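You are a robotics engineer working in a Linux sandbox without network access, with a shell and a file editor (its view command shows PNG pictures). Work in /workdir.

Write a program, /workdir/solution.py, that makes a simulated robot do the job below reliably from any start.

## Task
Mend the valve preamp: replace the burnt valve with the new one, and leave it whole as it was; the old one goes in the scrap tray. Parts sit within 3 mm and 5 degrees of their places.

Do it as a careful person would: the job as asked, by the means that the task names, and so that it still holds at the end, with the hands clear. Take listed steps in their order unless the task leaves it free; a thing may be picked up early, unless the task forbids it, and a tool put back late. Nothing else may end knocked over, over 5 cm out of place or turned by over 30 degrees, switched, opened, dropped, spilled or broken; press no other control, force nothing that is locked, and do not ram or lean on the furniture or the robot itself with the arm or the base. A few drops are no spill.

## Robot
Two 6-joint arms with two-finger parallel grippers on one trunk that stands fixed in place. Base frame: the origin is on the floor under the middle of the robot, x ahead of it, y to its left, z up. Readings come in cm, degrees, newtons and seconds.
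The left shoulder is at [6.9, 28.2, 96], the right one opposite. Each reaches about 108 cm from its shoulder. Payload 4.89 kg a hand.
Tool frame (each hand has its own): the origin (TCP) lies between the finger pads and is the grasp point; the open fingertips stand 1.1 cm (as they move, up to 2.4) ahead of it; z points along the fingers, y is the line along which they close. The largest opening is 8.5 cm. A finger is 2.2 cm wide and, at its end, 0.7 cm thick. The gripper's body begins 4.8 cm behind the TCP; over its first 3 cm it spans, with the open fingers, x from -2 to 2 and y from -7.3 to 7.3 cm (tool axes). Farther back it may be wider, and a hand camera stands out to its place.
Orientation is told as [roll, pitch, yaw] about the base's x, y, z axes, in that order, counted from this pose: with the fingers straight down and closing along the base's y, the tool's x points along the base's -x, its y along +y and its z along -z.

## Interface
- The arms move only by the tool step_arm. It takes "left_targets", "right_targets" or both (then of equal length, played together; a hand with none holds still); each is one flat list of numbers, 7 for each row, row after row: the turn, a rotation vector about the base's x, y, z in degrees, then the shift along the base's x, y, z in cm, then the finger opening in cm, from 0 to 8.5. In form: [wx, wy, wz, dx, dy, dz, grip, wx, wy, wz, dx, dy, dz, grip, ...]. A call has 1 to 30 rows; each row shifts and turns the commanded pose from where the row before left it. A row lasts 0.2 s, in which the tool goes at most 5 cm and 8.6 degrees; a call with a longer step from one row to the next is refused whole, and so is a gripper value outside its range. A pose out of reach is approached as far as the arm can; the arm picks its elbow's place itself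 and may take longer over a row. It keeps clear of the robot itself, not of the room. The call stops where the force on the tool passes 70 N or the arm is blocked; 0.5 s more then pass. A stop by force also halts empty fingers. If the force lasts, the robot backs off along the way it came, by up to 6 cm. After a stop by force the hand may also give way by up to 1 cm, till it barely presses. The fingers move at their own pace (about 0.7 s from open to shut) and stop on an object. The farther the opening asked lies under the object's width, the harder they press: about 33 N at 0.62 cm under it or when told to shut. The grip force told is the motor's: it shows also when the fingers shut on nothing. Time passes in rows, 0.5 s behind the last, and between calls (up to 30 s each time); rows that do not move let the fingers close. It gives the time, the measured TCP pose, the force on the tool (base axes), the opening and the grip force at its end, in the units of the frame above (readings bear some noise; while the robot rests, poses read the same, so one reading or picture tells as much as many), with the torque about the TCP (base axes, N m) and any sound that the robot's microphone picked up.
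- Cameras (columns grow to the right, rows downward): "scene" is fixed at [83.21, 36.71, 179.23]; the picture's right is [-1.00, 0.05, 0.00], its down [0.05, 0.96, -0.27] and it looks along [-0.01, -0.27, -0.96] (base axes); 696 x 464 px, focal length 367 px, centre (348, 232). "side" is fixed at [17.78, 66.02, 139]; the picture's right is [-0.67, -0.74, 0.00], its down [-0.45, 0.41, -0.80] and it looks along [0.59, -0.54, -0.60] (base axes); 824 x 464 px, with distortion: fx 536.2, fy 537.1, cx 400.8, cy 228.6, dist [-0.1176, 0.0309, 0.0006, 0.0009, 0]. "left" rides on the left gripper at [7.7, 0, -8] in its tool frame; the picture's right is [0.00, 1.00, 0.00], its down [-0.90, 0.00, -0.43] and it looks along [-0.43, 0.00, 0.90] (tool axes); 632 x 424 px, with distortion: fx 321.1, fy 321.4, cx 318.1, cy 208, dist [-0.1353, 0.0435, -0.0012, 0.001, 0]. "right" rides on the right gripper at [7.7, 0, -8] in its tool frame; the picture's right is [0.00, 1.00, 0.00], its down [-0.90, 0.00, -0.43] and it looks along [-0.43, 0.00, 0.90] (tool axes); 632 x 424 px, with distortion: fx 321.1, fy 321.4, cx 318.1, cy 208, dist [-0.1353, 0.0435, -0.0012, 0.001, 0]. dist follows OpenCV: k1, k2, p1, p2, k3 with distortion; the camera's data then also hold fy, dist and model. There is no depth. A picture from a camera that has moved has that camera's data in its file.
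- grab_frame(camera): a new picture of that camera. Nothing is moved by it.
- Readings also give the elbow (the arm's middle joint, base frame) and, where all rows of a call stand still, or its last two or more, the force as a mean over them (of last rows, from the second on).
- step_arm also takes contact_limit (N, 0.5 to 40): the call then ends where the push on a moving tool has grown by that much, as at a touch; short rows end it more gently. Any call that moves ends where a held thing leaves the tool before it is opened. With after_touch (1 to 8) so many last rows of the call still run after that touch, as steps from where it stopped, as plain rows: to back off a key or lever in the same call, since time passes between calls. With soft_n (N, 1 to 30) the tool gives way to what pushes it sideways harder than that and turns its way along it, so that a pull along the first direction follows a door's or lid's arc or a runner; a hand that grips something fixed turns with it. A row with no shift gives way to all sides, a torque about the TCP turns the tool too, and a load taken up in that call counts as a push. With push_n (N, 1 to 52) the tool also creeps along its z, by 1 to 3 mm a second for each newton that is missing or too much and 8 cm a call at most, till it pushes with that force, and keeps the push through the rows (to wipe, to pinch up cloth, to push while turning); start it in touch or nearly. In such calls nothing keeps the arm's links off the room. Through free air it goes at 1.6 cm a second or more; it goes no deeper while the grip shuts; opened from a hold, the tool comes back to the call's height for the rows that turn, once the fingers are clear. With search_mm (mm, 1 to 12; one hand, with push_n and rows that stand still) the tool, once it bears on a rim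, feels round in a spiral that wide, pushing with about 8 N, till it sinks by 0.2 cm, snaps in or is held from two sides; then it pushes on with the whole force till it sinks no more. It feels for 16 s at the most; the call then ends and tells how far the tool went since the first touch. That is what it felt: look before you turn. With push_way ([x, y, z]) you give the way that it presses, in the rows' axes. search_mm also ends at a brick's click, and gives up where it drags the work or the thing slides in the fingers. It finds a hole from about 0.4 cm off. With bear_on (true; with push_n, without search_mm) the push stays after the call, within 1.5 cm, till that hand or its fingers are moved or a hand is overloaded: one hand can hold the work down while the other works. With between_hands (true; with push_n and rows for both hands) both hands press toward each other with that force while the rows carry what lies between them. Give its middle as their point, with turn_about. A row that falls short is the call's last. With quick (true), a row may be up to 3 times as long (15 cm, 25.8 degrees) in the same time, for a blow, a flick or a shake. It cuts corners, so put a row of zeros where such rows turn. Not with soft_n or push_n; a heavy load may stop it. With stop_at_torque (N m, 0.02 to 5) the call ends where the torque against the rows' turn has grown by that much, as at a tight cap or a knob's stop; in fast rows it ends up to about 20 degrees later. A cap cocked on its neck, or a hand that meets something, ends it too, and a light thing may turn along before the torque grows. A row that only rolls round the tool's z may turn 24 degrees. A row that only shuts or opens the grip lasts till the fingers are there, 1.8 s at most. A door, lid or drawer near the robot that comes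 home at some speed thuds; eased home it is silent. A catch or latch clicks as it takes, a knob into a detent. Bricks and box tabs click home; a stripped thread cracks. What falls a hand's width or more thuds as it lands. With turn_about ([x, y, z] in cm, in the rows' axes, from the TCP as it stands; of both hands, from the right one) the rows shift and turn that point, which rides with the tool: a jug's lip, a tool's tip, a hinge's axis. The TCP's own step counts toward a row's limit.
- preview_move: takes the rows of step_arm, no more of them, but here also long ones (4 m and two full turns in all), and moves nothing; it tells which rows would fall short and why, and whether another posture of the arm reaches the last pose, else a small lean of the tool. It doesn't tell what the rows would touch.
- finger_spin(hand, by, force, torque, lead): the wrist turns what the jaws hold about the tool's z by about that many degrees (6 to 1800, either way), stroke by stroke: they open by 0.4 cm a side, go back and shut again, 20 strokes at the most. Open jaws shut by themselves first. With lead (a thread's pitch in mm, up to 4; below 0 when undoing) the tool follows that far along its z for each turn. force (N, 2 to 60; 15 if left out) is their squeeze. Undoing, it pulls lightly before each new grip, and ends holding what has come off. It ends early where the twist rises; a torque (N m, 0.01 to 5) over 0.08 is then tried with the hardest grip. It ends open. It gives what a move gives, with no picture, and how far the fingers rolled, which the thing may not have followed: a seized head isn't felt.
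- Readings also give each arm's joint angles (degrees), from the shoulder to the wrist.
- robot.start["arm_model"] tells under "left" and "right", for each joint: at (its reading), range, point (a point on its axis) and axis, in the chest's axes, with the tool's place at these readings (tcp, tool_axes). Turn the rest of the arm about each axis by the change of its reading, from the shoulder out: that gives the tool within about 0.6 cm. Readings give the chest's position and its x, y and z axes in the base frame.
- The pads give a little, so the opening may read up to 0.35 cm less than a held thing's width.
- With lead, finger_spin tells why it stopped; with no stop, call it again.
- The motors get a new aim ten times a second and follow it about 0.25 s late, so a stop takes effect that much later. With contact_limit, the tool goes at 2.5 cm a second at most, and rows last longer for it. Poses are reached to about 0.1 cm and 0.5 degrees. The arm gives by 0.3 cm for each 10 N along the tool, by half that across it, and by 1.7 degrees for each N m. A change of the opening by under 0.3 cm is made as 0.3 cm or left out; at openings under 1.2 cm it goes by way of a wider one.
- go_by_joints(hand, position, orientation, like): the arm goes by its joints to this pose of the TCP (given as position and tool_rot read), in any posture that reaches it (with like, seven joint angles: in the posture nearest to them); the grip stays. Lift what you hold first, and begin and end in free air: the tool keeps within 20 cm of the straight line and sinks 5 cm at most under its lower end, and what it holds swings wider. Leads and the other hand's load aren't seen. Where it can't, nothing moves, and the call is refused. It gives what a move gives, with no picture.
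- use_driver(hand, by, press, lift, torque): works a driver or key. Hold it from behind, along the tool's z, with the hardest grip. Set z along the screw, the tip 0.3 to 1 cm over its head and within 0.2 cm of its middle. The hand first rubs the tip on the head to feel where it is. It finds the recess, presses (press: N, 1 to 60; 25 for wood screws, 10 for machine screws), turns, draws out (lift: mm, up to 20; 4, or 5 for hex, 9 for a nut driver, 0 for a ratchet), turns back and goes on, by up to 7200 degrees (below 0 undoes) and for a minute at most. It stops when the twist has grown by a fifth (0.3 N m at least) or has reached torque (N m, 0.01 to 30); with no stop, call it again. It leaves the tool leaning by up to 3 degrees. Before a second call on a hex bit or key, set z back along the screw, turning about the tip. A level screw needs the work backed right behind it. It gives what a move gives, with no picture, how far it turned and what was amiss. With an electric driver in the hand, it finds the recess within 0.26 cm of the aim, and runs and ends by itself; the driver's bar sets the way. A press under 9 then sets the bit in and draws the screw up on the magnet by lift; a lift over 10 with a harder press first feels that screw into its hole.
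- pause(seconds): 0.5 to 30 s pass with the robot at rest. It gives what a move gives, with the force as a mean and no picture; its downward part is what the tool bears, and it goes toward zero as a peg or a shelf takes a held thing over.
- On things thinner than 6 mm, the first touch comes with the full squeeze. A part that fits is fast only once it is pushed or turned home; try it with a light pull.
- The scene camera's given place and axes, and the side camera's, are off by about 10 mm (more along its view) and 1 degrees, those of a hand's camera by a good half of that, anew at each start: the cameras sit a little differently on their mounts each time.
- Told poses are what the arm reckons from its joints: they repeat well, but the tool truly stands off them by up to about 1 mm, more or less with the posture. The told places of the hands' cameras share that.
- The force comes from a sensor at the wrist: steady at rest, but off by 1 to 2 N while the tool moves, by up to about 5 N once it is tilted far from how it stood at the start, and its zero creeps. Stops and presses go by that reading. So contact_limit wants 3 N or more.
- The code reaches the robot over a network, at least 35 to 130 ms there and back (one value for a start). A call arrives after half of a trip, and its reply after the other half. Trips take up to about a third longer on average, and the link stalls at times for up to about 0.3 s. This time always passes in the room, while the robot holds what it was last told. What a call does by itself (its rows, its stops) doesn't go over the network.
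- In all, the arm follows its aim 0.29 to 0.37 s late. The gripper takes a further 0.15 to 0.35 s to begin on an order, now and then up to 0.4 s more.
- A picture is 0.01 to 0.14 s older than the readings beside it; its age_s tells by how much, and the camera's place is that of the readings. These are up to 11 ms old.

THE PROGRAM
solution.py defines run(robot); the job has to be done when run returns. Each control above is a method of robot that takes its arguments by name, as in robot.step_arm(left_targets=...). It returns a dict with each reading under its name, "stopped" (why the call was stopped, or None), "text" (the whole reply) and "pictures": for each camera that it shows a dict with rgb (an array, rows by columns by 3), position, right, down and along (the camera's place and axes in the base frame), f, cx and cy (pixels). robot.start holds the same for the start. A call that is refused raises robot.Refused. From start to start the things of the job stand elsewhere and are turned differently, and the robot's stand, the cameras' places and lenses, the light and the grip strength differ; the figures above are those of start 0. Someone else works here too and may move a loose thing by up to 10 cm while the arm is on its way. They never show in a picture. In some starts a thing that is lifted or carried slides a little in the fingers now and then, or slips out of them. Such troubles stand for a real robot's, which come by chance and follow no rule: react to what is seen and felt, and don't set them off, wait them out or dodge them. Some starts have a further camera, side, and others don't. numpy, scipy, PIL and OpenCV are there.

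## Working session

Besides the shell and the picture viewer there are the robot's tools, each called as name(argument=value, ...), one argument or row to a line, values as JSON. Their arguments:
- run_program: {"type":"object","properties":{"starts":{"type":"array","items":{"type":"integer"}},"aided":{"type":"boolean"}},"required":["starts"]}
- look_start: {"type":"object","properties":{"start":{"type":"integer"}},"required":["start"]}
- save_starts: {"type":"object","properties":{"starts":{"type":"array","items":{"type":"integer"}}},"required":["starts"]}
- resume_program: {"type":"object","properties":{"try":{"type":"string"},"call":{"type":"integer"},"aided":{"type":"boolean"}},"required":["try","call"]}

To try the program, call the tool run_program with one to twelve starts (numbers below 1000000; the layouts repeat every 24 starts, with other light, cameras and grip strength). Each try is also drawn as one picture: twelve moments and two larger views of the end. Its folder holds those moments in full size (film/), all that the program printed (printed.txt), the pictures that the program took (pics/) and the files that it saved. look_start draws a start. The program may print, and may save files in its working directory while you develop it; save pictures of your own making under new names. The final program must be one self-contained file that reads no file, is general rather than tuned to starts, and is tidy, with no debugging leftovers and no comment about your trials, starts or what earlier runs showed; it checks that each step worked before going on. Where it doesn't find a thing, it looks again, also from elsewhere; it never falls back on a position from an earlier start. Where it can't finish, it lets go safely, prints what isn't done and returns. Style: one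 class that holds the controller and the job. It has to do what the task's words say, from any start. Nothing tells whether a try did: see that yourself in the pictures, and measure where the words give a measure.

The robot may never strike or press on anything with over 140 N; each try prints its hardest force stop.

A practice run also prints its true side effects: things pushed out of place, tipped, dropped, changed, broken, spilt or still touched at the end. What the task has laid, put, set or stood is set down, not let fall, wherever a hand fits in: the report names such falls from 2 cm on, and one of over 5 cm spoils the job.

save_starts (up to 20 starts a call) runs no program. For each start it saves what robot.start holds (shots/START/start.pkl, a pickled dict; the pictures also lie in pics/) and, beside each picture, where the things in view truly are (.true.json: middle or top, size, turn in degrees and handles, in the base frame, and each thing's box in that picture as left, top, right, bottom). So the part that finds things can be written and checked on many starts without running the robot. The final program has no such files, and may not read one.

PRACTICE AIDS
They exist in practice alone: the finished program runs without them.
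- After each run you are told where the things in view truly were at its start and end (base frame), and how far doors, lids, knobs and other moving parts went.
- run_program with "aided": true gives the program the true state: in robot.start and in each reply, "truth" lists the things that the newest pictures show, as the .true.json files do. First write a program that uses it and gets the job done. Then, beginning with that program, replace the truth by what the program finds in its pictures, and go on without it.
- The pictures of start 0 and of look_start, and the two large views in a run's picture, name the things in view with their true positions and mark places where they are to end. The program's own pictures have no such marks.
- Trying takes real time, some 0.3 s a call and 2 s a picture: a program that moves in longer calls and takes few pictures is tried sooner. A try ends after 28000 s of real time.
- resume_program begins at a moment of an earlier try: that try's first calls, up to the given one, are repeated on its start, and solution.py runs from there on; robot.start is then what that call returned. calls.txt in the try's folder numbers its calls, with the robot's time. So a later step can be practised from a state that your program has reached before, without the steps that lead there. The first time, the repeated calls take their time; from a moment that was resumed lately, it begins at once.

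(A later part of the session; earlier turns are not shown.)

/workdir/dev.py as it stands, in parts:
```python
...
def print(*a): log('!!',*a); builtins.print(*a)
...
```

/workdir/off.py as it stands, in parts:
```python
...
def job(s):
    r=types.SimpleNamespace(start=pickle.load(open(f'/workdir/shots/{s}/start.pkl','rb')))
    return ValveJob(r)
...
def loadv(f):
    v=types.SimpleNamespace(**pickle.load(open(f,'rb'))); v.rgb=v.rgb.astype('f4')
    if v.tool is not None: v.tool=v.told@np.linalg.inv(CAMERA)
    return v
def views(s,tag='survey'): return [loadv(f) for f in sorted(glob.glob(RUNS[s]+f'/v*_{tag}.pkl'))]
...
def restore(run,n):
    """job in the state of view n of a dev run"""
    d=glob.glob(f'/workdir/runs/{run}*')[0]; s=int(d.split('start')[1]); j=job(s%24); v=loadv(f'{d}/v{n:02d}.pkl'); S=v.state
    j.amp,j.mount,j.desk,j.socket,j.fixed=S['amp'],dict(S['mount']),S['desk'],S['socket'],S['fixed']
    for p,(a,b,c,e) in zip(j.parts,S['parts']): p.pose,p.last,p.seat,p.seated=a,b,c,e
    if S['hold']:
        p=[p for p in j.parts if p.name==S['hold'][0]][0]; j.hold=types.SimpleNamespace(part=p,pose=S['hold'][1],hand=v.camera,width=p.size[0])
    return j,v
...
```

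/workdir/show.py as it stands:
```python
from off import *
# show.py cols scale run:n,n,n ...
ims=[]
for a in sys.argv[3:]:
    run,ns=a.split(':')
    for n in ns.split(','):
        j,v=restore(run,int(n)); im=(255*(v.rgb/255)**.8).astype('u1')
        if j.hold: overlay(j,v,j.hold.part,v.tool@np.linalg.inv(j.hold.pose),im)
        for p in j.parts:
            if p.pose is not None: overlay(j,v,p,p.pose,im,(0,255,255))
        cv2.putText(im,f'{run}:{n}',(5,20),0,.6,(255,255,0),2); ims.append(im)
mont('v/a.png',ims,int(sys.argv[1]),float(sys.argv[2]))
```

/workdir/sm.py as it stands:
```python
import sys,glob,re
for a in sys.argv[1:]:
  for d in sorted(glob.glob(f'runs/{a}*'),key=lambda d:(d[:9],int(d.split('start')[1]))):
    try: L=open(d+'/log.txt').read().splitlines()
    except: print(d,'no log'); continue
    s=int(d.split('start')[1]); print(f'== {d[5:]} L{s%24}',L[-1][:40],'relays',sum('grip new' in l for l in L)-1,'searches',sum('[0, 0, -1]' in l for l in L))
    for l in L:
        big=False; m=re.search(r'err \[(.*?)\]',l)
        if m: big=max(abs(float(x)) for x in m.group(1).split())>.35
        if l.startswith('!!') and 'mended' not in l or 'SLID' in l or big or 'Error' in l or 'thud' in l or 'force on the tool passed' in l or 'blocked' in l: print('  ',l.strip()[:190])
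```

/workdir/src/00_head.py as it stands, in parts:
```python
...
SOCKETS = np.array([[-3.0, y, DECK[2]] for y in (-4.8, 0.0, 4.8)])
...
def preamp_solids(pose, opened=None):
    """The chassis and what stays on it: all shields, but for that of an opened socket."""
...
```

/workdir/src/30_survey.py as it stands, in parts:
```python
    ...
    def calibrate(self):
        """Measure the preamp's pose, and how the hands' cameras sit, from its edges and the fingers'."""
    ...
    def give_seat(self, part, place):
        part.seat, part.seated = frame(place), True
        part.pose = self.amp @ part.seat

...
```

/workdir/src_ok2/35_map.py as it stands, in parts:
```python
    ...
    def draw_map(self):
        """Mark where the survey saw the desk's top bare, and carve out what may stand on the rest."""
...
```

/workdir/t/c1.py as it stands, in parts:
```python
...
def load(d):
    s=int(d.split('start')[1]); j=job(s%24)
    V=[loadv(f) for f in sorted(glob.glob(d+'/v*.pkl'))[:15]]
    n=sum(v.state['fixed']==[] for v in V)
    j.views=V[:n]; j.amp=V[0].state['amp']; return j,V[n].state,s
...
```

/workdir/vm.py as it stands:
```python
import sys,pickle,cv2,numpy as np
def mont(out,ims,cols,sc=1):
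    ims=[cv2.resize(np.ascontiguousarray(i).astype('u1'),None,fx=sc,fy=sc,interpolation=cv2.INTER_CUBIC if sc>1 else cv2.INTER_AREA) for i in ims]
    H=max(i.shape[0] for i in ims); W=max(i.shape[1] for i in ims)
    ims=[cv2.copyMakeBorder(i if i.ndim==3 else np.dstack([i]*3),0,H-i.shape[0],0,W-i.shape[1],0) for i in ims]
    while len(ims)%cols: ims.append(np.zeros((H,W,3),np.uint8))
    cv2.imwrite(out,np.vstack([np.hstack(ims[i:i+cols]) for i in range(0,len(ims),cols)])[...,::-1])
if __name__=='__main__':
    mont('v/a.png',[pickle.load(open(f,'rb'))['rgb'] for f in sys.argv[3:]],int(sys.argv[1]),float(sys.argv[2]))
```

run_program(
  starts=[63,65,66,68,69,71,58,59,60,62,3,32],
  aided=true,
)

```text
start 63: the program did not end by itself; ended at 90 s after 44 calls; force stops 0; side effects: none; picture: runs/021_start63/film.png
truly, at the start (base frame, cm): clear valve middle [82.0, 13.8, 79.0], turned -90.0 degrees; clear valve middle [82.0, 9.0, 79.0], turned -90.0 degrees; new valve middle [74.6, 11.2, 72.0], turned 34.0 degrees; valve shield middle [82.0, 13.8, 79.1], turned -90.0 degrees; valve shield middle [82.0, 9.0, 79.1], turned -90.0 degrees; valve shield middle [82.0, 4.2, 79.1], turned -90.0 degrees; valve cage middle [82.0, 9.0, 79.7], turned -90.0 degrees; burnt valve middle [82.0, 4.2, 79.0], turned -90.0 degrees; scrap tray top [77.0, -12.5, 71.4], turned -90.0 degrees; leaflet middle [81.7, 42.0, 80.4], turned -70.0 degrees; scrap tray middle [77.0, -12.5, 72.3], turned -90.0 degrees
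truly, at the end (base frame, cm): clear valve middle [82.0, 13.8, 79.0], turned -90.0 degrees; clear valve middle [82.0, 9.0, 79.0], turned -90.0 degrees; new valve middle [74.6, 11.2, 72.0], turned 34.0 degrees; valve shield middle [82.0, 13.8, 79.1], turned -90.0 degrees; valve shield middle [82.0, 9.0, 79.1], turned -90.0 degrees; valve shield middle [82.0, 4.2, 79.1], turned -90.0 degrees; valve cage middle [82.0, 9.0, 79.7], turned -90.0 degrees; burnt valve middle [82.0, 4.2, 79.0], turned -90.0 degrees; scrap tray top [77.0, -12.5, 71.4], turned -90.0 degrees; valve holder middle [88.5, -10.5, 71.7], turned -90.0 degrees; scrap tray middle [77.0, -12.5, 72.3], turned -90.0 degrees; test button middle [103.2, -6.5, 74.6], slid to -0.0 (shut 0.0, open 0.2); felt cleaning block middle [101.0, -20.0, 72.6], turned -78.0 degrees; valve preamp middle [85.0, 9.0, 75.9], turned -90.0 degrees; cord tester middle [105.0, -6.5, 72.6], turned -90.0 degrees; plain spare plug middle [102.9, 5.8, 71.4], turned -82.0 degrees
truly, parts that move: test button slides from 0 (shut) to 2 (open) mm: -0 at the start, -0 to -0 on the way, -0 at the end

start 65: the program ran to its end; ended at 573 s after 263 calls; force stops 0; side effects: none; picture: runs/021_start65/film.png
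truly, at the start (base frame, cm): clear valve middle [82.0, 13.8, 79.0], turned -90.0 degrees; clear valve middle [82.0, 9.0, 79.0], turned -90.0 degrees; new valve middle [73.6, 8.1, 72.0], turned -96.0 degrees; valve shield middle [82.0, 13.8, 79.1], turned -90.0 degrees; valve shield middle [82.0, 9.0, 79.1], turned -90.0 degrees; valve shield middle [82.0, 4.2, 79.1], turned -90.0 degrees; valve cage middle [82.0, 9.0, 79.7], turned -90.0 degrees; burnt valve middle [82.0, 4.2, 79.0], turned -90.0 degrees; scrap tray top [77.0, -12.5, 71.4], turned -90.0 degrees; scrap tray middle [77.0, -12.5, 72.3], turned -90.0 degrees; valve holder middle [88.5, -10.5, 71.7], turned -90.0 degrees
truly, at the end (base frame, cm): clear valve middle [82.0, 13.8, 79.0], turned -90.0 degrees; clear valve middle [82.0, 9.0, 79.0], turned -90.0 degrees; new valve middle [82.0, 4.2, 79.0], turned -160.0 degrees; valve shield middle [82.0, 13.8, 79.1], turned -90.0 degrees; valve shield middle [82.0, 9.0, 79.1], turned -90.0 degrees; valve shield middle [82.0, 4.2, 79.1], turned -84.0 degrees; valve cage middle [82.0, 9.0, 79.7], turned -90.0 degrees; burnt valve middle [77.0, -12.5, 72.4], turned -14.0 degrees; scrap tray top [77.0, -12.5, 71.4], turned -90.0 degrees; leaflet middle [80.8, 44.0, 80.4], turned -70.0 degrees
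truly, parts that move: test button slides from 0 (shut) to 2 (open) mm: -0 at the start, -0 to -0 on the way, -0 at the end; low c piano key turns from 0 (shut) to 4 (open) degrees: -0 at the start, -0 to -0 on the way, -0 at the end; low d piano key turns from 0 (shut) to 4 (open) degrees: -0 at the start, -0 to -0 on the way, -0 at the end; shift key slides from 0 (shut) to 2 (open) mm: -0 at the start, -0 to -0 on the way, -0 at the end; ctrl key slides from 0 (shut) to 2 (open) mm: -0 at the start, -0 to -0 on the way, -0 at the end
cage: it does not snap home
The preamp is mended.

start 66: the program ran to its end; ended at 553 s after 277 calls; force stops 0; side effects: none; picture: runs/021_start66/film.png
truly, at the start (base frame, cm): clear valve middle [82.0, 23.8, 79.0], turned -90.0 degrees; clear valve middle [82.0, 19.0, 79.0], turned -90.0 degrees; new valve middle [75.3, 6.8, 72.0], turned -138.0 degrees; valve shield middle [82.0, 23.8, 79.1], turned -90.0 degrees; valve shield middle [82.0, 19.0, 79.1], turned -90.0 degrees; valve shield middle [82.0, 14.2, 79.1], turned -90.0 degrees; valve cage middle [82.0, 19.0, 79.7], turned -90.0 degrees; burnt valve middle [82.0, 14.2, 79.0], turned -90.0 degrees; scrap tray top [78.5, -0.9, 71.4], turned 0.0 degrees; scrap tray middle [78.5, -0.9, 72.3], turned 0.0 degrees; leaflet middle [81.8, 51.6, 80.4], turned -68.0 degrees; valve holder middle [88.5, -0.5, 71.7], turned -90.0 degrees
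truly, at the end (base frame, cm): clear valve middle [82.0, 23.8, 79.0], turned -90.0 degrees; clear valve middle [82.0, 19.0, 79.0], turned -90.0 degrees; new valve middle [82.0, 14.2, 79.0], turned -98.0 degrees; valve shield middle [82.0, 23.8, 79.1], turned -90.0 degrees; valve shield middle [82.0, 19.0, 79.1], turned -90.0 degrees; valve shield middle [82.0, 14.2, 79.1], turned -89.0 degrees; valve cage middle [82.0, 19.0, 79.7], turned -90.0 degrees; burnt valve middle [78.7, -1.0, 72.4], turned 60.0 degrees; scrap tray top [78.5, -0.9, 71.4], turned 0.0 degrees; leaflet middle [81.8, 51.6, 80.4], turned -68.0 degrees
truly, parts that move: test button slides from 0 (shut) to 2 (open) mm: -0 at the start, -0 to -0 on the way, -0 at the end
cage: it slipped out of the fingers
The preamp is mended.

start 68: the program ran to its end; ended at 537 s after 262 calls; force stops 0; side effects: none; picture: runs/021_start68/film.png
truly, at the start (base frame, cm): clear valve middle [77.0, 8.8, 79.0], turned -90.0 degrees; clear valve middle [77.0, 4.0, 79.0], turned -90.0 degrees; new valve middle [86.9, -18.5, 72.0], turned -28.0 degrees; valve shield middle [77.0, 8.8, 79.1], turned -90.0 degrees; valve shield middle [77.0, 4.0, 79.1], turned -90.0 degrees; valve shield middle [77.0, -0.8, 79.1], turned -90.0 degrees; valve cage middle [77.0, 4.0, 79.7], turned -90.0 degrees; burnt valve middle [77.0, -0.8, 79.0], turned -90.0 degrees; scrap tray top [72.0, -17.5, 71.4], turned -90.0 degrees; scrap tray middle [72.0, -17.5, 72.3], turned -90.0 degrees; valve preamp middle [80.0, 4.0, 75.9], turned -90.0 degrees
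truly, at the end (base frame, cm): clear valve middle [77.0, 8.8, 79.0], turned -90.0 degrees; clear valve middle [77.0, 4.0, 79.0], turned -90.0 degrees; new valve middle [77.0, -0.8, 79.0], turned -98.0 degrees; valve shield middle [77.0, 8.8, 79.1], turned -90.0 degrees; valve shield middle [77.0, 4.0, 79.1], turned -90.0 degrees; valve shield middle [77.0, -0.8, 79.1], turned -91.0 degrees; valve cage middle [77.0, 4.0, 79.7], turned -90.0 degrees; burnt valve middle [72.1, -17.5, 72.4], turned -30.0 degrees; scrap tray top [72.0, -17.5, 71.4], turned -90.0 degrees; leaflet middle [77.0, 39.5, 80.4], turned -70.0 degrees
truly, parts that move: test button slides from 0 (shut) to 2 (open) mm: -0 at the start, -0 to -0 on the way, -0 at the end; ctrl key slides from 0 (shut) to 2 (open) mm: -0 at the start, -0 to -0 on the way, -0 at the end; fn key slides from 0 (shut) to 2 (open) mm: -0 at the start, -0 to -0 on the way, -0 at the end
The preamp is mended.

start 69: the program ran to its end; ended at 507 s after 252 calls; force stops 0; side effects: none; picture: runs/021_start69/film.png
truly, at the start (base frame, cm): clear valve middle [78.3, 11.9, 79.0], turned -135.0 degrees; clear valve middle [75.0, 8.5, 79.0], turned -135.0 degrees; new valve middle [71.9, -8.6, 72.0], turned -34.0 degrees; valve shield middle [78.3, 11.9, 79.1], turned -135.0 degrees; valve shield middle [75.0, 8.5, 79.1], turned -135.0 degrees; valve shield middle [71.6, 5.1, 79.1], turned -135.0 degrees; valve cage middle [75.0, 8.5, 79.7], turned -135.0 degrees; burnt valve middle [71.6, 5.1, 79.0], turned -135.0 degrees; scrap tray top [57.7, -2.3, 71.4], turned -26.0 degrees; felt cleaning block middle [67.9, -25.5, 72.6], turned -123.0 degrees; valve holder middle [65.8,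 -9.9, 71.7], turned -135.0 degrees; test button middle [79.0, -17.5, 74.6], slid to -0.0 (shut 0.0, open 0.2); cord tester middle [80.3, -18.7, 72.6], turned -135.0 degrees; ctrl key middle [57.7, -47.3, 71.8], slid to -0.0 (shut 0.0, open 0.2); scrap tray middle [57.7, -2.3, 72.3], turned -26.0 degrees; shift key middle [58.9, -49.1, 72.0], slid to -0.0 (shut 0.0, open 0.2)
truly, at the end (base frame, cm): clear valve middle [78.3, 11.9, 79.0], turned -135.0 degrees; clear valve middle [75.0, 8.5, 79.0], turned -135.0 degrees; new valve middle [71.6, 5.1, 79.0], turned 178.0 degrees; valve shield middle [78.3, 11.9, 79.1], turned -135.0 degrees; valve shield middle [75.0, 8.5, 79.1], turned -135.0 degrees; valve shield middle [71.6, 5.1, 79.1], turned -133.0 degrees; valve cage middle [75.0, 8.5, 79.7], turned -135.0 degrees; burnt valve middle [57.4, -2.9, 72.4], turned -100.0 degrees; scrap tray top [57.7, -2.3, 71.4], turned -26.0 degrees; low c sharp piano key middle [47.2, -51.5, 73.9], turned to -0.0 degrees (shut 0.0, open 4.0); caps key middle [60.9, -49.9, 72.1], slid to -0.0 (shut 0.0, open 0.2); shift key middle [58.9, -49.1, 72.0], slid to -0.0 (shut 0.0, open 0.2); letter a key middle [59.3, -52.1, 72.1], slid to -0.0 (shut 0.0, open 0.2); tab key middle [62.7, -50.9, 72.2], slid to -0.0 (shut 0.0, open 0.2); letter q key middle [61.2, -52.9, 72.2], slid to -0.0 (shut 0.0, open 0.2); letter y key middle [57.0, -51.7, 72.0], slid to -0.0 (shut 0.0, open 0.2)
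truly, parts that move: test button slides from 0 (shut) to 2 (open) mm: -0 at the start, -0 to -0 on the way, -0 at the end; ctrl key slides from 0 (shut) to 2 (open) mm: -0 at the start, -0 to -0 on the way, -0 at the end; shift key slides from 0 (shut) to 2 (open) mm: -0 at the start, -0 to -0 on the way, -0 at the end; low c sharp piano key turns from 0 (shut) to 4 (open) degrees: -0 at the start, -0 to -0 on the way, -0 at the end; caps key slides from 0 (shut) to 2 (open) mm: -0 at the start, -0 to -0 on the way, -0 at the end; letter a key slides from 0 (shut) to 2 (open) mm: -0 at the start, -0 to -0 on the way, -0 at the end; tab key slides from 0 (shut) to 2 (open) mm: -0 at the start, -0 to -0 on the way, -0 at the end; letter q key slides from 0 (shut) to 2 (open) mm: -0 at the start, -0 to -0 on the way, -0 at the end
The preamp is mended.

start 71: the program ran to its end; ended at 502 s after 252 calls; force stops 0; side effects: none; picture: runs/021_start71/film.png
truly, at the start (base frame, cm): clear valve middle [82.0, 13.8, 79.0], turned -90.0 degrees; clear valve middle [82.0, 9.0, 79.0], turned -90.0 degrees; new valve middle [97.1, 1.4, 72.0], turned 6.0 degrees; valve shield middle [82.0, 13.8, 79.1], turned -90.0 degrees; valve shield middle [82.0, 9.0, 79.1], turned -90.0 degrees; valve shield middle [82.0, 4.2, 79.1], turned -90.0 degrees; valve cage middle [82.0, 9.0, 79.7], turned -90.0 degrees; burnt valve middle [82.0, 4.2, 79.0], turned -90.0 degrees; scrap tray top [77.0, -12.5, 71.4], turned -90.0 degrees
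truly, at the end (base frame, cm): clear valve middle [82.0, 13.8, 79.0], turned -90.0 degrees; clear valve middle [82.0, 9.0, 79.0], turned -90.0 degrees; new valve middle [82.0, 4.2, 79.0], turned -154.0 degrees; valve shield middle [82.0, 13.8, 79.1], turned -90.0 degrees; valve shield middle [82.0, 9.0, 79.1], turned -90.0 degrees; valve shield middle [82.0, 4.2, 79.1], turned -85.0 degrees; valve cage middle [82.0, 9.0, 79.7], turned -90.0 degrees; burnt valve middle [77.1, -12.5, 72.4], turned -15.0 degrees; scrap tray top [77.0, -12.5, 71.4], turned -90.0 degrees; leaflet middle [83.0, 44.8, 80.4], turned -74.0 degrees
truly, parts that move: test button slides from 0 (shut) to 2 (open) mm: -0 at the start, -0 to -0 on the way, -0 at the end; ctrl key slides from 0 (shut) to 2 (open) mm: -0 at the start, -0 to -0 on the way, -0 at the end; shift key slides from 0 (shut) to 2 (open) mm: -0 at the start, -0 to -0 on the way, -0 at the end
The preamp is mended.

start 58: the program ran to its end; ended at 552 s after 283 calls; force stops 0; side effects: none; picture: runs/021_start58/film.png
truly, at the start (base frame, cm): clear valve middle [87.0, 8.8, 79.0], turned -90.0 degrees; clear valve middle [87.0, 4.0, 79.0], turned -90.0 degrees; new valve middle [95.8, -24.9, 72.0], turned -53.0 degrees; valve shield middle [87.0, 8.8, 79.1], turned -90.0 degrees; valve shield middle [87.0, 4.0, 79.1], turned -90.0 degrees; valve shield middle [87.0, -0.8, 79.1], turned -90.0 degrees; valve cage middle [87.0, 4.0, 79.7], turned -90.0 degrees; burnt valve middle [87.0, -0.8, 79.0], turned -90.0 degrees; scrap tray top [82.0, -17.5, 71.4], turned -90.0 degrees
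truly, at the end (base frame, cm): clear valve middle [87.0, 8.8, 79.0], turned -90.0 degrees; clear valve middle [87.0, 4.0, 79.0], turned -90.0 degrees; new valve middle [87.0, -0.8, 79.0], turned -117.0 degrees; valve shield middle [87.0, 8.8, 79.1], turned -90.0 degrees; valve shield middle [87.0, 4.0, 79.1], turned -90.0 degrees; valve shield middle [87.0, -0.8, 79.1], turned -89.0 degrees; valve cage middle [87.0, 4.0, 79.7], turned -90.0 degrees; burnt valve middle [82.0, -17.4, 72.4], turned -14.0 degrees; scrap tray top [82.0, -17.5, 71.4], turned -90.0 degrees
truly, parts that move: test button slides from 0 (shut) to 2 (open) mm: -0 at the start, -0 to -0 on the way, -0 at the end; ctrl key slides from 0 (shut) to 2 (open) mm: -0 at the start, -0 to -0 on the way, -0 at the end; shift key slides from 0 (shut) to 2 (open) mm: -0 at the start, -0 to -0 on the way, -0 at the end; fn key slides from 0 (shut) to 2 (open) mm: -0 at the start, -0 to -0 on the way, -0 at the end
cage: it slipped out of the fingers
The preamp is mended.

start 59: the program ran to its end; ended at 540 s after 260 calls; force stops 0; side effects: none; picture: runs/021_start59/film.png
truly, at the start (base frame, cm): clear valve middle [87.0, 18.8, 79.0], turned -90.0 degrees; clear valve middle [87.0, 14.0, 79.0], turned -90.0 degrees; new valve middle [91.7, -10.9, 72.0], turned 74.0 degrees; valve shield middle [87.0, 18.8, 79.1], turned -90.0 degrees; valve shield middle [87.0, 14.0, 79.1], turned -90.0 degrees; valve shield middle [87.0, 9.2, 79.1], turned -90.0 degrees; valve cage middle [87.0, 14.0, 79.7], turned -90.0 degrees; burnt valve middle [87.0, 9.2, 79.0], turned -90.0 degrees; scrap tray top [82.0, -7.5, 71.4], turned -90.0 degrees; scrap tray middle [82.0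, -7.5, 72.3], turned -90.0 degrees
truly, at the end (base frame, cm): clear valve middle [87.0, 18.8, 79.0], turned -90.0 degrees; clear valve middle [87.0, 14.0, 79.0], turned -90.0 degrees; new valve middle [87.0, 9.2, 79.0], turned 160.0 degrees; valve shield middle [87.0, 18.8, 79.1], turned -90.0 degrees; valve shield middle [87.0, 14.0, 79.1], turned -90.0 degrees; valve shield middle [87.0, 9.2, 79.1], turned -83.0 degrees; valve cage middle [87.0, 14.0, 79.7], turned -90.0 degrees; burnt valve middle [82.2, -7.5, 72.4], turned -15.0 degrees; scrap tray top [82.0, -7.5, 71.4], turned -90.0 degrees
truly, parts that move: test button slides from 0 (shut) to 2 (open) mm: -0 at the start, -0 to -0 on the way, -0 at the end; low c piano key turns from 0 (shut) to 4 (open) degrees: -0 at the start, -0 to -0 on the way, -0 at the end; low d piano key turns from 0 (shut) to 4 (open) degrees: -0 at the start, -0 to -0 on the way, -0 at the end; ctrl key slides from 0 (shut) to 2 (open) mm: -0 at the start, -0 to -0 on the way, -0 at the end; low c sharp piano key turns from 0 (shut) to 4 (open) degrees: -0 at the start, -0 to -0 on the way, -0 at the end
The preamp is mended.

start 60: the program ran to its end; ended at 564 s after 246 calls; force stops 0; side effects: none; picture: runs/021_start60/film.png
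truly, at the start (base frame, cm): new valve middle [79.3, 8.5, 72.0], turned -108.0 degrees; valve shield middle [87.0, 8.8, 79.1], turned -90.0 degrees; valve shield middle [87.0, 4.0, 79.1], turned -90.0 degrees; valve shield middle [87.0, -0.8, 79.1], turned -90.0 degrees; valve cage middle [87.0, 4.0, 79.7], turned -90.0 degrees; scrap tray top [82.0, -17.5, 71.4], turned -90.0 degrees; leaflet middle [86.2, 40.7, 80.4], turned -69.0 degrees; scrap tray middle [82.0, -17.5, 72.3], turned -90.0 degrees
truly, at the end (base frame, cm): clear valve middle [87.0, 8.8, 79.0], turned -90.0 degrees; clear valve middle [87.0, 4.0, 79.0], turned -90.0 degrees; new valve middle [87.0, -0.8, 79.0], turned -147.0 degrees; valve shield middle [87.0, 8.8, 79.1], turned -90.0 degrees; valve shield middle [87.0, 4.0, 79.1], turned -90.0 degrees; valve shield middle [87.0, -0.8, 79.1], turned -100.0 degrees; valve cage middle [87.0, 4.0, 79.7], turned -90.0 degrees; burnt valve middle [81.9, -17.4, 72.4], turned -14.0 degrees; scrap tray top [82.0, -17.5, 71.4], turned -90.0 degrees
truly, parts that move: test button slides from 0 (shut) to 2 (open) mm: -0 at the start, -0 to -0 on the way, -0 at the end; ctrl key slides from 0 (shut) to 2 (open) mm: -0 at the start, -0 to -0 on the way, -0 at the end; shift key slides from 0 (shut) to 2 (open) mm: -0 at the start, -0 to -0 on the way, -0 at the end; fn key slides from 0 (shut) to 2 (open) mm: -0 at the start, -0 to -0 on the way, -0 at the end; caps key slides from 0 (shut) to 2 (open) mm: -0 at the start, -0 to -0 on the way, -0 at the end; tab key slides from 0 (shut) to 2 (open) mm: -0 at the start, -0 to -0 on the way, -0 at the end; low c piano key turns from 0 (shut) to 4 (open) degrees: -0 at the start, -0 to -0 on the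 way, -0 at the end; low c sharp piano key turns from 0 (shut) to 4 (open) degrees: -0 at the start, -0 to -0 on the way, -0 at the end
cage: it has moved
The preamp is mended.

start 62: the program ran to its end; ended at 499 s after 249 calls; force stops 0; side effects: none; picture: runs/021_start62/film.png
truly, at the start (base frame, cm): clear valve middle [82.0, 13.8, 79.0], turned -90.0 degrees; clear valve middle [82.0, 9.0, 79.0], turned -90.0 degrees; new valve middle [91.7, -16.7, 72.1], turned -123.0 degrees; valve shield middle [82.0, 13.8, 79.1], turned -90.0 degrees; valve shield middle [82.0, 9.0, 79.1], turned -90.0 degrees; valve shield middle [82.0, 4.2, 79.1], turned -90.0 degrees; valve cage middle [82.0, 9.0, 79.7], turned -90.0 degrees; burnt valve middle [82.0, 4.2, 79.0], turned -90.0 degrees; scrap tray top [77.0, -12.5, 71.4], turned -90.0 degrees
truly, at the end (base frame, cm): clear valve middle [82.0, 13.8, 79.0], turned -90.0 degrees; clear valve middle [82.0, 9.0, 79.0], turned -90.0 degrees; new valve middle [82.0, 4.2, 79.0], turned -118.0 degrees; valve shield middle [82.0, 13.8, 79.1], turned -90.0 degrees; valve shield middle [82.0, 9.0, 79.1], turned -90.0 degrees; valve shield middle [82.0, 4.2, 79.1], turned -83.0 degrees; valve cage middle [82.0, 9.0, 79.7], turned -90.0 degrees; burnt valve middle [77.1, -12.6, 72.4], turned -15.0 degrees; scrap tray top [77.0, -12.5, 71.4], turned -90.0 degrees; leaflet middle [81.0, 43.2, 80.4], turned -68.0 degrees
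truly, parts that move: test button slides from 0 (shut) to 2 (open) mm: -0 at the start, -0 to -0 on the way, -0 at the end; ctrl key slides from 0 (shut) to 2 (open) mm: -0 at the start, -0 to -0 on the way, -0 at the end; shift key slides from 0 (shut) to 2 (open) mm: -0 at the start, -0 to -0 on the way, -0 at the end
The preamp is mended.

start 3: the program ran to its end; ended at 1405 s after 783 calls; force stops 0; side effects: none; picture: runs/021_start3/film.png
truly, at the start (base frame, cm): clear valve middle [82.0, 13.8, 79.0], turned -90.0 degrees; clear valve middle [82.0, 9.0, 79.0], turned -90.0 degrees; new valve middle [96.0, -6.3, 72.0], turned 134.0 degrees; valve shield middle [82.0, 13.8, 79.1], turned -90.0 degrees; valve shield middle [82.0, 9.0, 79.1], turned -90.0 degrees; valve shield middle [82.0, 4.2, 79.1], turned -90.0 degrees; valve cage middle [82.0, 9.0, 79.7], turned -90.0 degrees; burnt valve middle [82.0, 4.2, 79.0], turned -90.0 degrees; scrap tray top [77.0, -12.5, 71.4], turned -90.0 degrees; scrap tray middle [77.0, -12.5, 72.3], turned -90.0 degrees
truly, at the end (base frame, cm): clear valve middle [82.0, 13.8, 79.0], turned -90.0 degrees; clear valve middle [82.0, 9.0, 79.0], turned -90.0 degrees; new valve middle [82.0, 4.2, 79.0], turned -151.0 degrees; valve shield middle [82.0, 13.8, 79.1], turned -90.0 degrees; valve shield middle [82.0, 9.0, 79.1], turned -90.0 degrees; valve shield middle [82.0, 4.2, 79.1], turned -92.0 degrees; valve cage middle [73.5, 10.9, 75.5], turned -90.0 degrees; burnt valve middle [77.1, -12.6, 72.4], turned -30.0 degrees; scrap tray top [77.0, -12.5, 71.4], turned -90.0 degrees; leaflet middle [82.1, 46.8, 80.4], turned -67.0 degrees
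truly, parts that move: test button slides from 0 (shut) to 2 (open) mm: -0 at the start, -0 to -0 on the way, -0 at the end; ctrl key slides from 0 (shut) to 2 (open) mm: -0 at the start, -0 to -0 on the way, -0 at the end; shift key slides from 0 (shut) to 2 (open) mm: -0 at the start, -0 to -0 on the way, -0 at the end
cage: it slipped out of the fingers
cage: the cage was not found
cage: the cage was not found
cage: the cage was not found
cage: the cage was not found
cage: the cage was not found
cage: the cage was not found
cage: the cage was not found
Stopped, because the cage could not be moved to its place. Not done: put the cage back.

start 32: the program ran to its end; ended at 518 s after 253 calls; force stops 0; side effects: none; picture: runs/021_start32/film.png
truly, at the start (base frame, cm): clear valve middle [87.0, 18.8, 79.0], turned -90.0 degrees; clear valve middle [87.0, 14.0, 79.0], turned -90.0 degrees; new valve middle [87.3, -13.1, 72.0], turned -142.0 degrees; valve shield middle [87.0, 18.8, 79.1], turned -90.0 degrees; valve shield middle [87.0, 14.0, 79.1], turned -90.0 degrees; valve shield middle [87.0, 9.2, 79.1], turned -90.0 degrees; valve cage middle [87.0, 14.0, 79.7], turned -90.0 degrees; burnt valve middle [87.0, 9.2, 79.0], turned -90.0 degrees; scrap tray top [80.4, -7.7, 71.4], turned -94.0 degrees; leaflet middle [86.9, 48.9, 80.4], turned -69.0 degrees; scrap tray middle [80.4, -7.7, 72.3], turned -94.0 degrees
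truly, at the end (base frame, cm): clear valve middle [87.0, 18.8, 79.0], turned -90.0 degrees; clear valve middle [87.0, 14.0, 79.0], turned -90.0 degrees; new valve middle [87.0, 9.2, 79.0], turned -106.0 degrees; valve shield middle [87.0, 18.8, 79.1], turned -90.0 degrees; valve shield middle [87.0, 14.0, 79.1], turned -90.0 degrees; valve shield middle [87.0, 9.2, 79.1], turned -82.0 degrees; valve cage middle [87.0, 14.0, 79.7], turned -90.0 degrees; burnt valve middle [80.4, -7.8, 72.4], turned -18.0 degrees; scrap tray top [80.4, -7.7, 71.4], turned -94.0 degrees
truly, parts that move: test button slides from 0 (shut) to 2 (open) mm: -0 at the start, -0 to -0 on the way, -0 at the end; ctrl key slides from 0 (shut) to 2 (open) mm: -0 at the start, -0 to -0 on the way, -0 at the end; shift key slides from 0 (shut) to 2 (open) mm: -0 at the start, -0 to -0 on the way, -0 at the end; fn key slides from 0 (shut) to 2 (open) mm: -0 at the start, -0 to -0 on the way, -0 at the end
The preamp is mended.
```

```bash
cd /workdir && python3 sm.py 021 | cut -c1-170 | grep -v 'measure cage' ; ls runs/021_start63; cat runs/021_start63/printed.txt | tail; tail -5 runs/021_start63/calls.txt; cat runs/021_start63/log.txt
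```

```text
== 021_start3 L3 end t 1405.2 calls 783 relays 1 searches 1
   !! cage: it slipped out of the fingers
   !! cage: the cage was not found
   !! cage: the cage was not found
   !! cage: the cage was not found
   !! cage: the cage was not found
   !! cage: the cage was not found
   !! cage: the cage was not found
   !! cage: the cage was not found
   !! Stopped, because the cage could not be moved to its place. Not done: put the cage back.
== 021_start32 L8 end t 517.9 calls 253 relays 2 searches 1
== 021_start58 L10 end t 552.0 calls 283 relays 2 searches 2
   !! cage: it slipped out of the fingers
== 021_start59 L11 end t 539.7 calls 260 relays 2 searches 2
== 021_start60 L12 end t 563.9 calls 246 relays 1 searches 2
   confirm cage v20 0.48 [ 0.66 -1.09  0.  ] err [ 0.65 -1.19  0.03] tilt 0/0
   !! cage: it has moved
== 021_start62 L14 end t 499.3 calls 249 relays 2 searches 2
== 021_start63 L15 calibrate 0.78 [85.05  8.87 71.02] -0.1 relays -1 searches 0
== 021_start65 L17 end t 573.4 calls 263 relays 1 searches 1
   !! cage: it does not snap home
== 021_start66 L18 end t 552.8 calls 277 relays 2 searches 1
   !! cage: it slipped out of the fingers
== 021_start68 L20 end t 536.8 calls 262 relays 2 searches 2
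== 021_start69 L21 end t 507.1 calls 252 relays 2 searches 1
== 021_start71 L23 end t 502.4 calls 252 relays 2 searches 2
calls.txt
film
film.png
log.txt
pics
printed.txt
solution.py
v00.pkl
v01.pkl
v02.pkl
v03.pkl
v04.pkl
v05.pkl
v06.pkl
v07.pkl
v08.pkl
v09.pkl
v10.pkl
v11.pkl
v12.pkl
v13.pkl
40 84.5 s pause
41 84.6 s grab_frame
42 88.3 s step_arm
43 89.5 s pause
44 89.6 s grab_frame
calibrate 0.78 [85.05  8.87 71.02] -0.1
```

```bash
cd /workdir && cat > t/c5.py <<'EOF'
from off import *
import resource
j=job(15); j.views=[loadv(f) for f in sorted(glob.glob('runs/021_start63/v*.pkl'))]; j.amp=j.views[0].state['amp']
for _ in range(2):
    t=time.time(); print(j.calibrate(),time.time()-t,resource.getrusage(0).ru_maxrss/1e3,j.mount)
t=time.time(); j.fixed = preamp_solids(j.amp); j.give_seat(j.cage, SOCKETS[1]); j.draw_map(); print(time.time()-t,resource.getrusage(0).ru_maxrss/1e3)
EOF
./py t/c5.py; free -m; ls -la --time-style=full-iso runs/021_start63/{log.txt,v13.pkl,v00.pkl,calls.txt,printed.txt} runs/021_start65/{v00.pkl,v13.pkl,v14.pkl,log.txt}; grep -c calibrate runs/021*/log.txt; ulimit -a | grep -i -e mem -e cpu; cat /sys/fs/cgroup/memory.max /sys/fs/cgroup/memory.events 2>/dev/null
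```

```text
0.7827841291190316 6.570123672485352 727.092 {'left': array([-0.14, -0.54,  0.82,  0.14, -0.18, -0.02]), 'right': array([ 0.4 ,  0.1 , -0.62, -0.15,  0.06,  0.29]), 'scene': array([0., 0., 0., 0., 0., 0.])}
0.7816633041918852 6.713523864746094 730.612 {'left': array([-0.14, -0.54,  0.82,  0.15, -0.18, -0.02]), 'right': array([ 0.39,  0.1 , -0.62, -0.15,  0.06,  0.29]), 'scene': array([0., 0., 0., 0., 0., 0.])}
4.021913290023804 730.612
               total        used        free      shared  buff/cache   available
Mem:            3984         366        2949          13         897        3618
Swap:              0           0           0
-rw-r--r-- 1 agent agent    809 1970-01-01 00:00:00.000000000 +0000 runs/021_start63/calls.txt
-rw-r--r-- 1 agent agent     40 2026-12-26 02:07:52.678962337 +0000 runs/021_start63/log.txt
-rw-r--r-- 1 agent agent      0 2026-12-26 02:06:30.826958884 +0000 runs/021_start63/printed.txt
-rw-r--r-- 1 agent agent 807243 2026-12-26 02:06:39.101194145 +0000 runs/021_start63/v00.pkl
-rw-r--r-- 1 agent agent 807315 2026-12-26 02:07:28.634961323 +0000 runs/021_start63/v13.pkl
-rw-r--r-- 1 agent agent   9089 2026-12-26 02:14:21.369320325 +0000 runs/021_start65/log.txt
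-rw-r--r-- 1 agent agent 807242 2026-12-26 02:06:12.789492925 +0000 runs/021_start65/v00.pkl
-rw-r--r-- 1 agent agent 807315 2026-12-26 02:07:04.997323897 +0000 runs/021_start65/v13.pkl
-rw-r--r-- 1 agent agent 809936 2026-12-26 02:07:35.958749063 +0000 runs/021_start65/v14.pkl
runs/021_start3/log.txt:1
runs/021_start32/log.txt:1
runs/021_start58/log.txt:1
runs/021_start59/log.txt:1
runs/021_start60/log.txt:1
runs/021_start62/log.txt:1
runs/021_start63/log.txt:1
runs/021_start65/log.txt:1
runs/021_start66/log.txt:1
runs/021_start68/log.txt:1
runs/021_start69/log.txt:1
runs/021_start71/log.txt:1
max locked memory           (kbytes, -l) 8192
max memory size             (kbytes, -m) unlimited
cpu time                   (seconds, -t) unlimited
virtual memory              (kbytes, -v) unlimited
```

```bash
cd /workdir && grep -B12 -A8 'slipped' runs/021_start3/log.txt | cut -c1-170; for s in 58 66; do grep -B5 -A7 'slipped' runs/021_start$s/log.txt | cut -c1-170; done; n=$(grep -A2 slipped runs/021_start3/log.txt | grep -o 'cage v[0-9]*' | head -1 | tr -d 'cage v'); ./py show.py 3 0.7 021_start3:$((n-4)),$((n-3)),$((n-2)),$((n-1)),$n,$((n+1))
```

```text
      #194 t423 l [82.28, 4.13, 84.95] [0.0, 0.1, -44.8] F [-0.7, 0.1, 1.5] w 1.56 4 TOUCH
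      #195 t424 l [82.29, 4.12, 84.95] [0.1, 0.0, -44.8] F [-0.6, 0.1, 3.8] w 1.56 
      #196 t425 l [82.31, 4.11, 84.94] [0.1, 0.0, -44.8] F [-0.9, -0.1, 7.1] w 1.56 
      #197 t426 l [82.35, 4.1, 84.94] [0.1, -0.1, -44.8] F [-1.5, 0.3, 10.3] w 1.56 
      #198 t427 l [82.33, 4.11, 84.93] [0.1, -0.2, -44.8] F [-0.9, -0.4, 13.5] w 1.56 
      #199 t428 l [82.3, 4.12, 84.92] [0.2, -0.2, -44.8] F [-0.1, -0.4, 17.7] w 1.56 
      #200 t429 l [82.28, 4.13, 84.83] [0.1, -0.2, -44.8] F [-1.3, 0.6, 19.2] w 1.56  heard: snap
 grip cage #201 left tilt 0 cam down open 6.8 cost 0.0/0.5 at [72.21 10.56 76.91] 0.1s
   confirm cage v32 0.64 [-0.01 -0.    0.  ] err [ 0.1  -0.04 -0.03] tilt 0/0
      #208 t444 l [72.2, 10.54, 76.85] [0.1, 0.1, -90.4] F [0.5, 0.2, -0.3] w 6.8 6 
      #210 t448 l [72.2, 10.53, 76.87] [0.0, 0.0, -90.2] F [0.1, 0.4, -0.2] w 5.2 
      #213 t451 l [73.35, 10.42, 93.07] [-0.1, -0.1, -90.2] F [0.1, 0.4, -0.2] w 2.76 the held thing left the tool; the commanded pose is now the 
!! cage: it slipped out of the fingers
 find cage #213
   measure cage v36 0.26 False [72.33 11.3  74.87] err [-1.17  0.4  -0.63] tilt 0/50
   measure cage v38 0.23 True [72.67 10.16 74.81] err [-0.83 -0.74 -0.69] tilt 8/50
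   measure cage v40 0.13 True [82.96 11.11 81.76] err [9.46 0.21 6.26] tilt 5/50
   measure cage v45 0.27 True [72.81 11.21 74.81] err [-0.69  0.31 -0.69] tilt 9/50
   measure cage v47 0.19 False [72.32  9.51 74.87] err [-1.18 -1.39 -0.63] tilt 0/50
   measure cage v49 0.12 False [83.21  9.3  79.67] err [ 9.71 -1.6   4.17] tilt 0/50
   measure cage v54 0.27 True [72.72 11.29 74.61] err [-0.78  0.39 -0.89] tilt 9/50
 grip cage #225 left tilt 10 cam down open 6.8 cost 0.1/0.5 at [77.19  5.76 76.86] 0.1s
   confirm cage v37 0.6 [ 0.03 -0.01  0.  ] err [ 0.02 -0.11 -0.05] tilt 0/0
      #232 t462 l [77.26, 5.8, 76.85] [-0.1, -10.3, -90.2] F [1.0, 0.3, 1.2] w 6.84 6 
      #234 t464 l [77.22, 5.69, 76.87] [0.1, -9.8, -90.2] F [-0.2, 0.5, 1.7] w 5.21 
      #237 t468 l [78.57, 5.5, 93.16] [-0.2, -9.7, -90.1] F [0.1, 0.3, 0.6] w 3.0 the held thing left the tool; the commanded pose is now the 
!! cage: it slipped out of the fingers
 find cage #237
   measure cage v41 0.62 False [75.49  7.1  74.85] err [ 0.09 -0.   -0.05] tilt 0/0
 grip cage #253 left tilt 10 cam up open 6.8 cost 0.1/0.7 at [75.46  7.45 76.86] 0.1s
   confirm cage v43 0.53 [-0.05  0.1   0.  ] err [ 0.05  0.1  -0.05] tilt 0/0
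      #259 t505 l [75.39, 7.58, 76.9] [-0.1, 9.9, 95.0] F [0.6, 0.3, 0.8] w 6.8 6 
      #261 t508 l [75.46, 7.56, 76.79] [0.0, 10.2, 95.0] F [0.7, 0.6, 0.8] w 5.21 
   hold cage v44 0.53 0.27 0.27  err [ 0.1   0.11 -0.21] tilt 0/0
   confirm cage v18  [-0.03 -0.08  0.  ] err [ 0.04 -0.16  0.  ] tilt 0/0
      #65 t160 l [82.04, 18.82, 81.73] [0.2, 0.5, -89.9] F [0.1, -0.3, 0.2] w 6.84 6 
      #67 t163 l [82.03, 18.84, 81.75] [0.0, -0.2, -90.4] F [2.9, -0.8, -0.2] w 5.2 
      #68 t165 l [82.03, 18.82, 82.71] [-0.1, -0.2, -90.4] F [0.4, -0.5, -2.2] w 5.2  heard: pop
      #69 t166 l [82.05, 18.83, 89.91] [0.1, -0.2, -90.4] F [-0.2, -0.4, -0.7] w 3.84 the held thing left the tool; the commanded pose is now the 
!! cage: it slipped out of the fingers
 find cage #69
   measure cage v22 0.58 False [82.03 18.96 79.7 ] err [ 0.03 -0.04 -0.1 ] tilt 0/0
 grip cage #85 left tilt 0 cam down open 6.8 cost 0.0/0.4 at [82.03 18.96 81.75] 0.3s
   confirm cage v24 0.59 [ 0.01 -0.23  0.  ] err [ 0.05 -0.26 -0.1 ] tilt 0/0
      #91 t206 l [82.04, 18.72, 81.74] [0.1, 0.3, -89.9] F [0.0, 0.0, 0.0] w 6.84 6 
      #93 t209 l [82.06, 18.77, 81.75] [0.0, -0.2, -89.6] F [0.4, -0.3, 0.1] w 5.2 
   hold cage v25 0.59 0.29 0.29  err [ 0.09 -0.27 -0.14] tilt 0/0
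```

View /workdir/v/a.png

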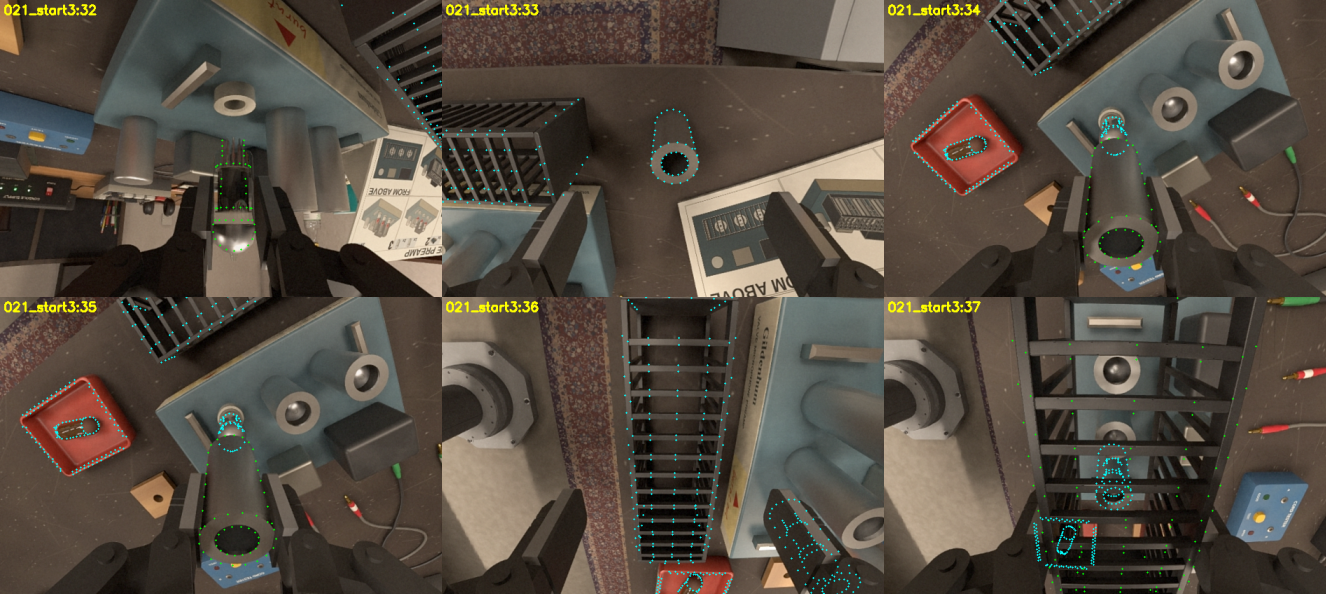

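```bash
cd /workdir && sed -i "s#glob.glob(f'/workdir/runs/{run}\*')\[0\]#sorted(glob.glob(f'/workdir/runs/{run}*'))[0]#g" off.py && ./py show.py 3 0.7 021_start3:32,33,34,35,36,37; python3 - <<'EOF'
import pickle
for n in (33,):
    v=pickle.load(open(f'/workdir/runs/021_start3/v{n}.pkl','rb'))
    print([t for t in v['truth'] if 'cage' in t['name']])
EOF
sed -n '208,216p' runs/021_start3/calls.txt
```

```text
[{'name': 'valve cage', 'centre': [73.5, 10.9, 75.5], 'size': [17.4, 5.2, 7.8], 'yaw': -90.0, 'tilt': 50, 'foot_top_z': [71.0, 80.0]}]
208 444.4 s step_arm
209 445.3 s step_arm
210 447.6 s step_arm
211 448.7 s step_arm
212 449.7 s step_arm
213 451.4 s step_arm
214 456.6 s step_arm
215 458.6 s step_arm
216 459.7 s pause
```

View /workdir/v/a.png

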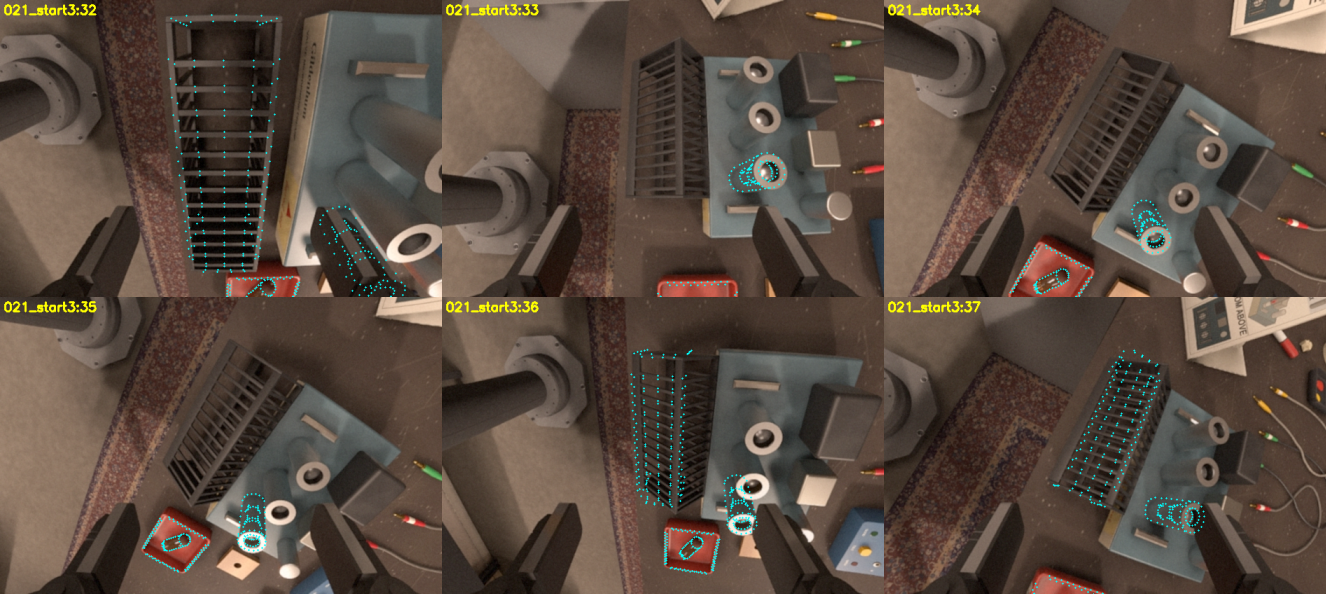

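```bash
cd /workdir && cat > t/k1.py <<'EOF'
from off import *
ims=[]
for run,n in (('021_start3',32),('021_start3',36),('021_start3',24),('021_start71',18),('021_start58',41),('021_start58',42)):
    j,v=restore(run,n); im=(255*(v.rgb/255)**.6).astype('u1'); ims.append(im)
mont('v/a.png',ims,3,1.0)
EOF
./py t/k1.py
```

```text
(no output)
```

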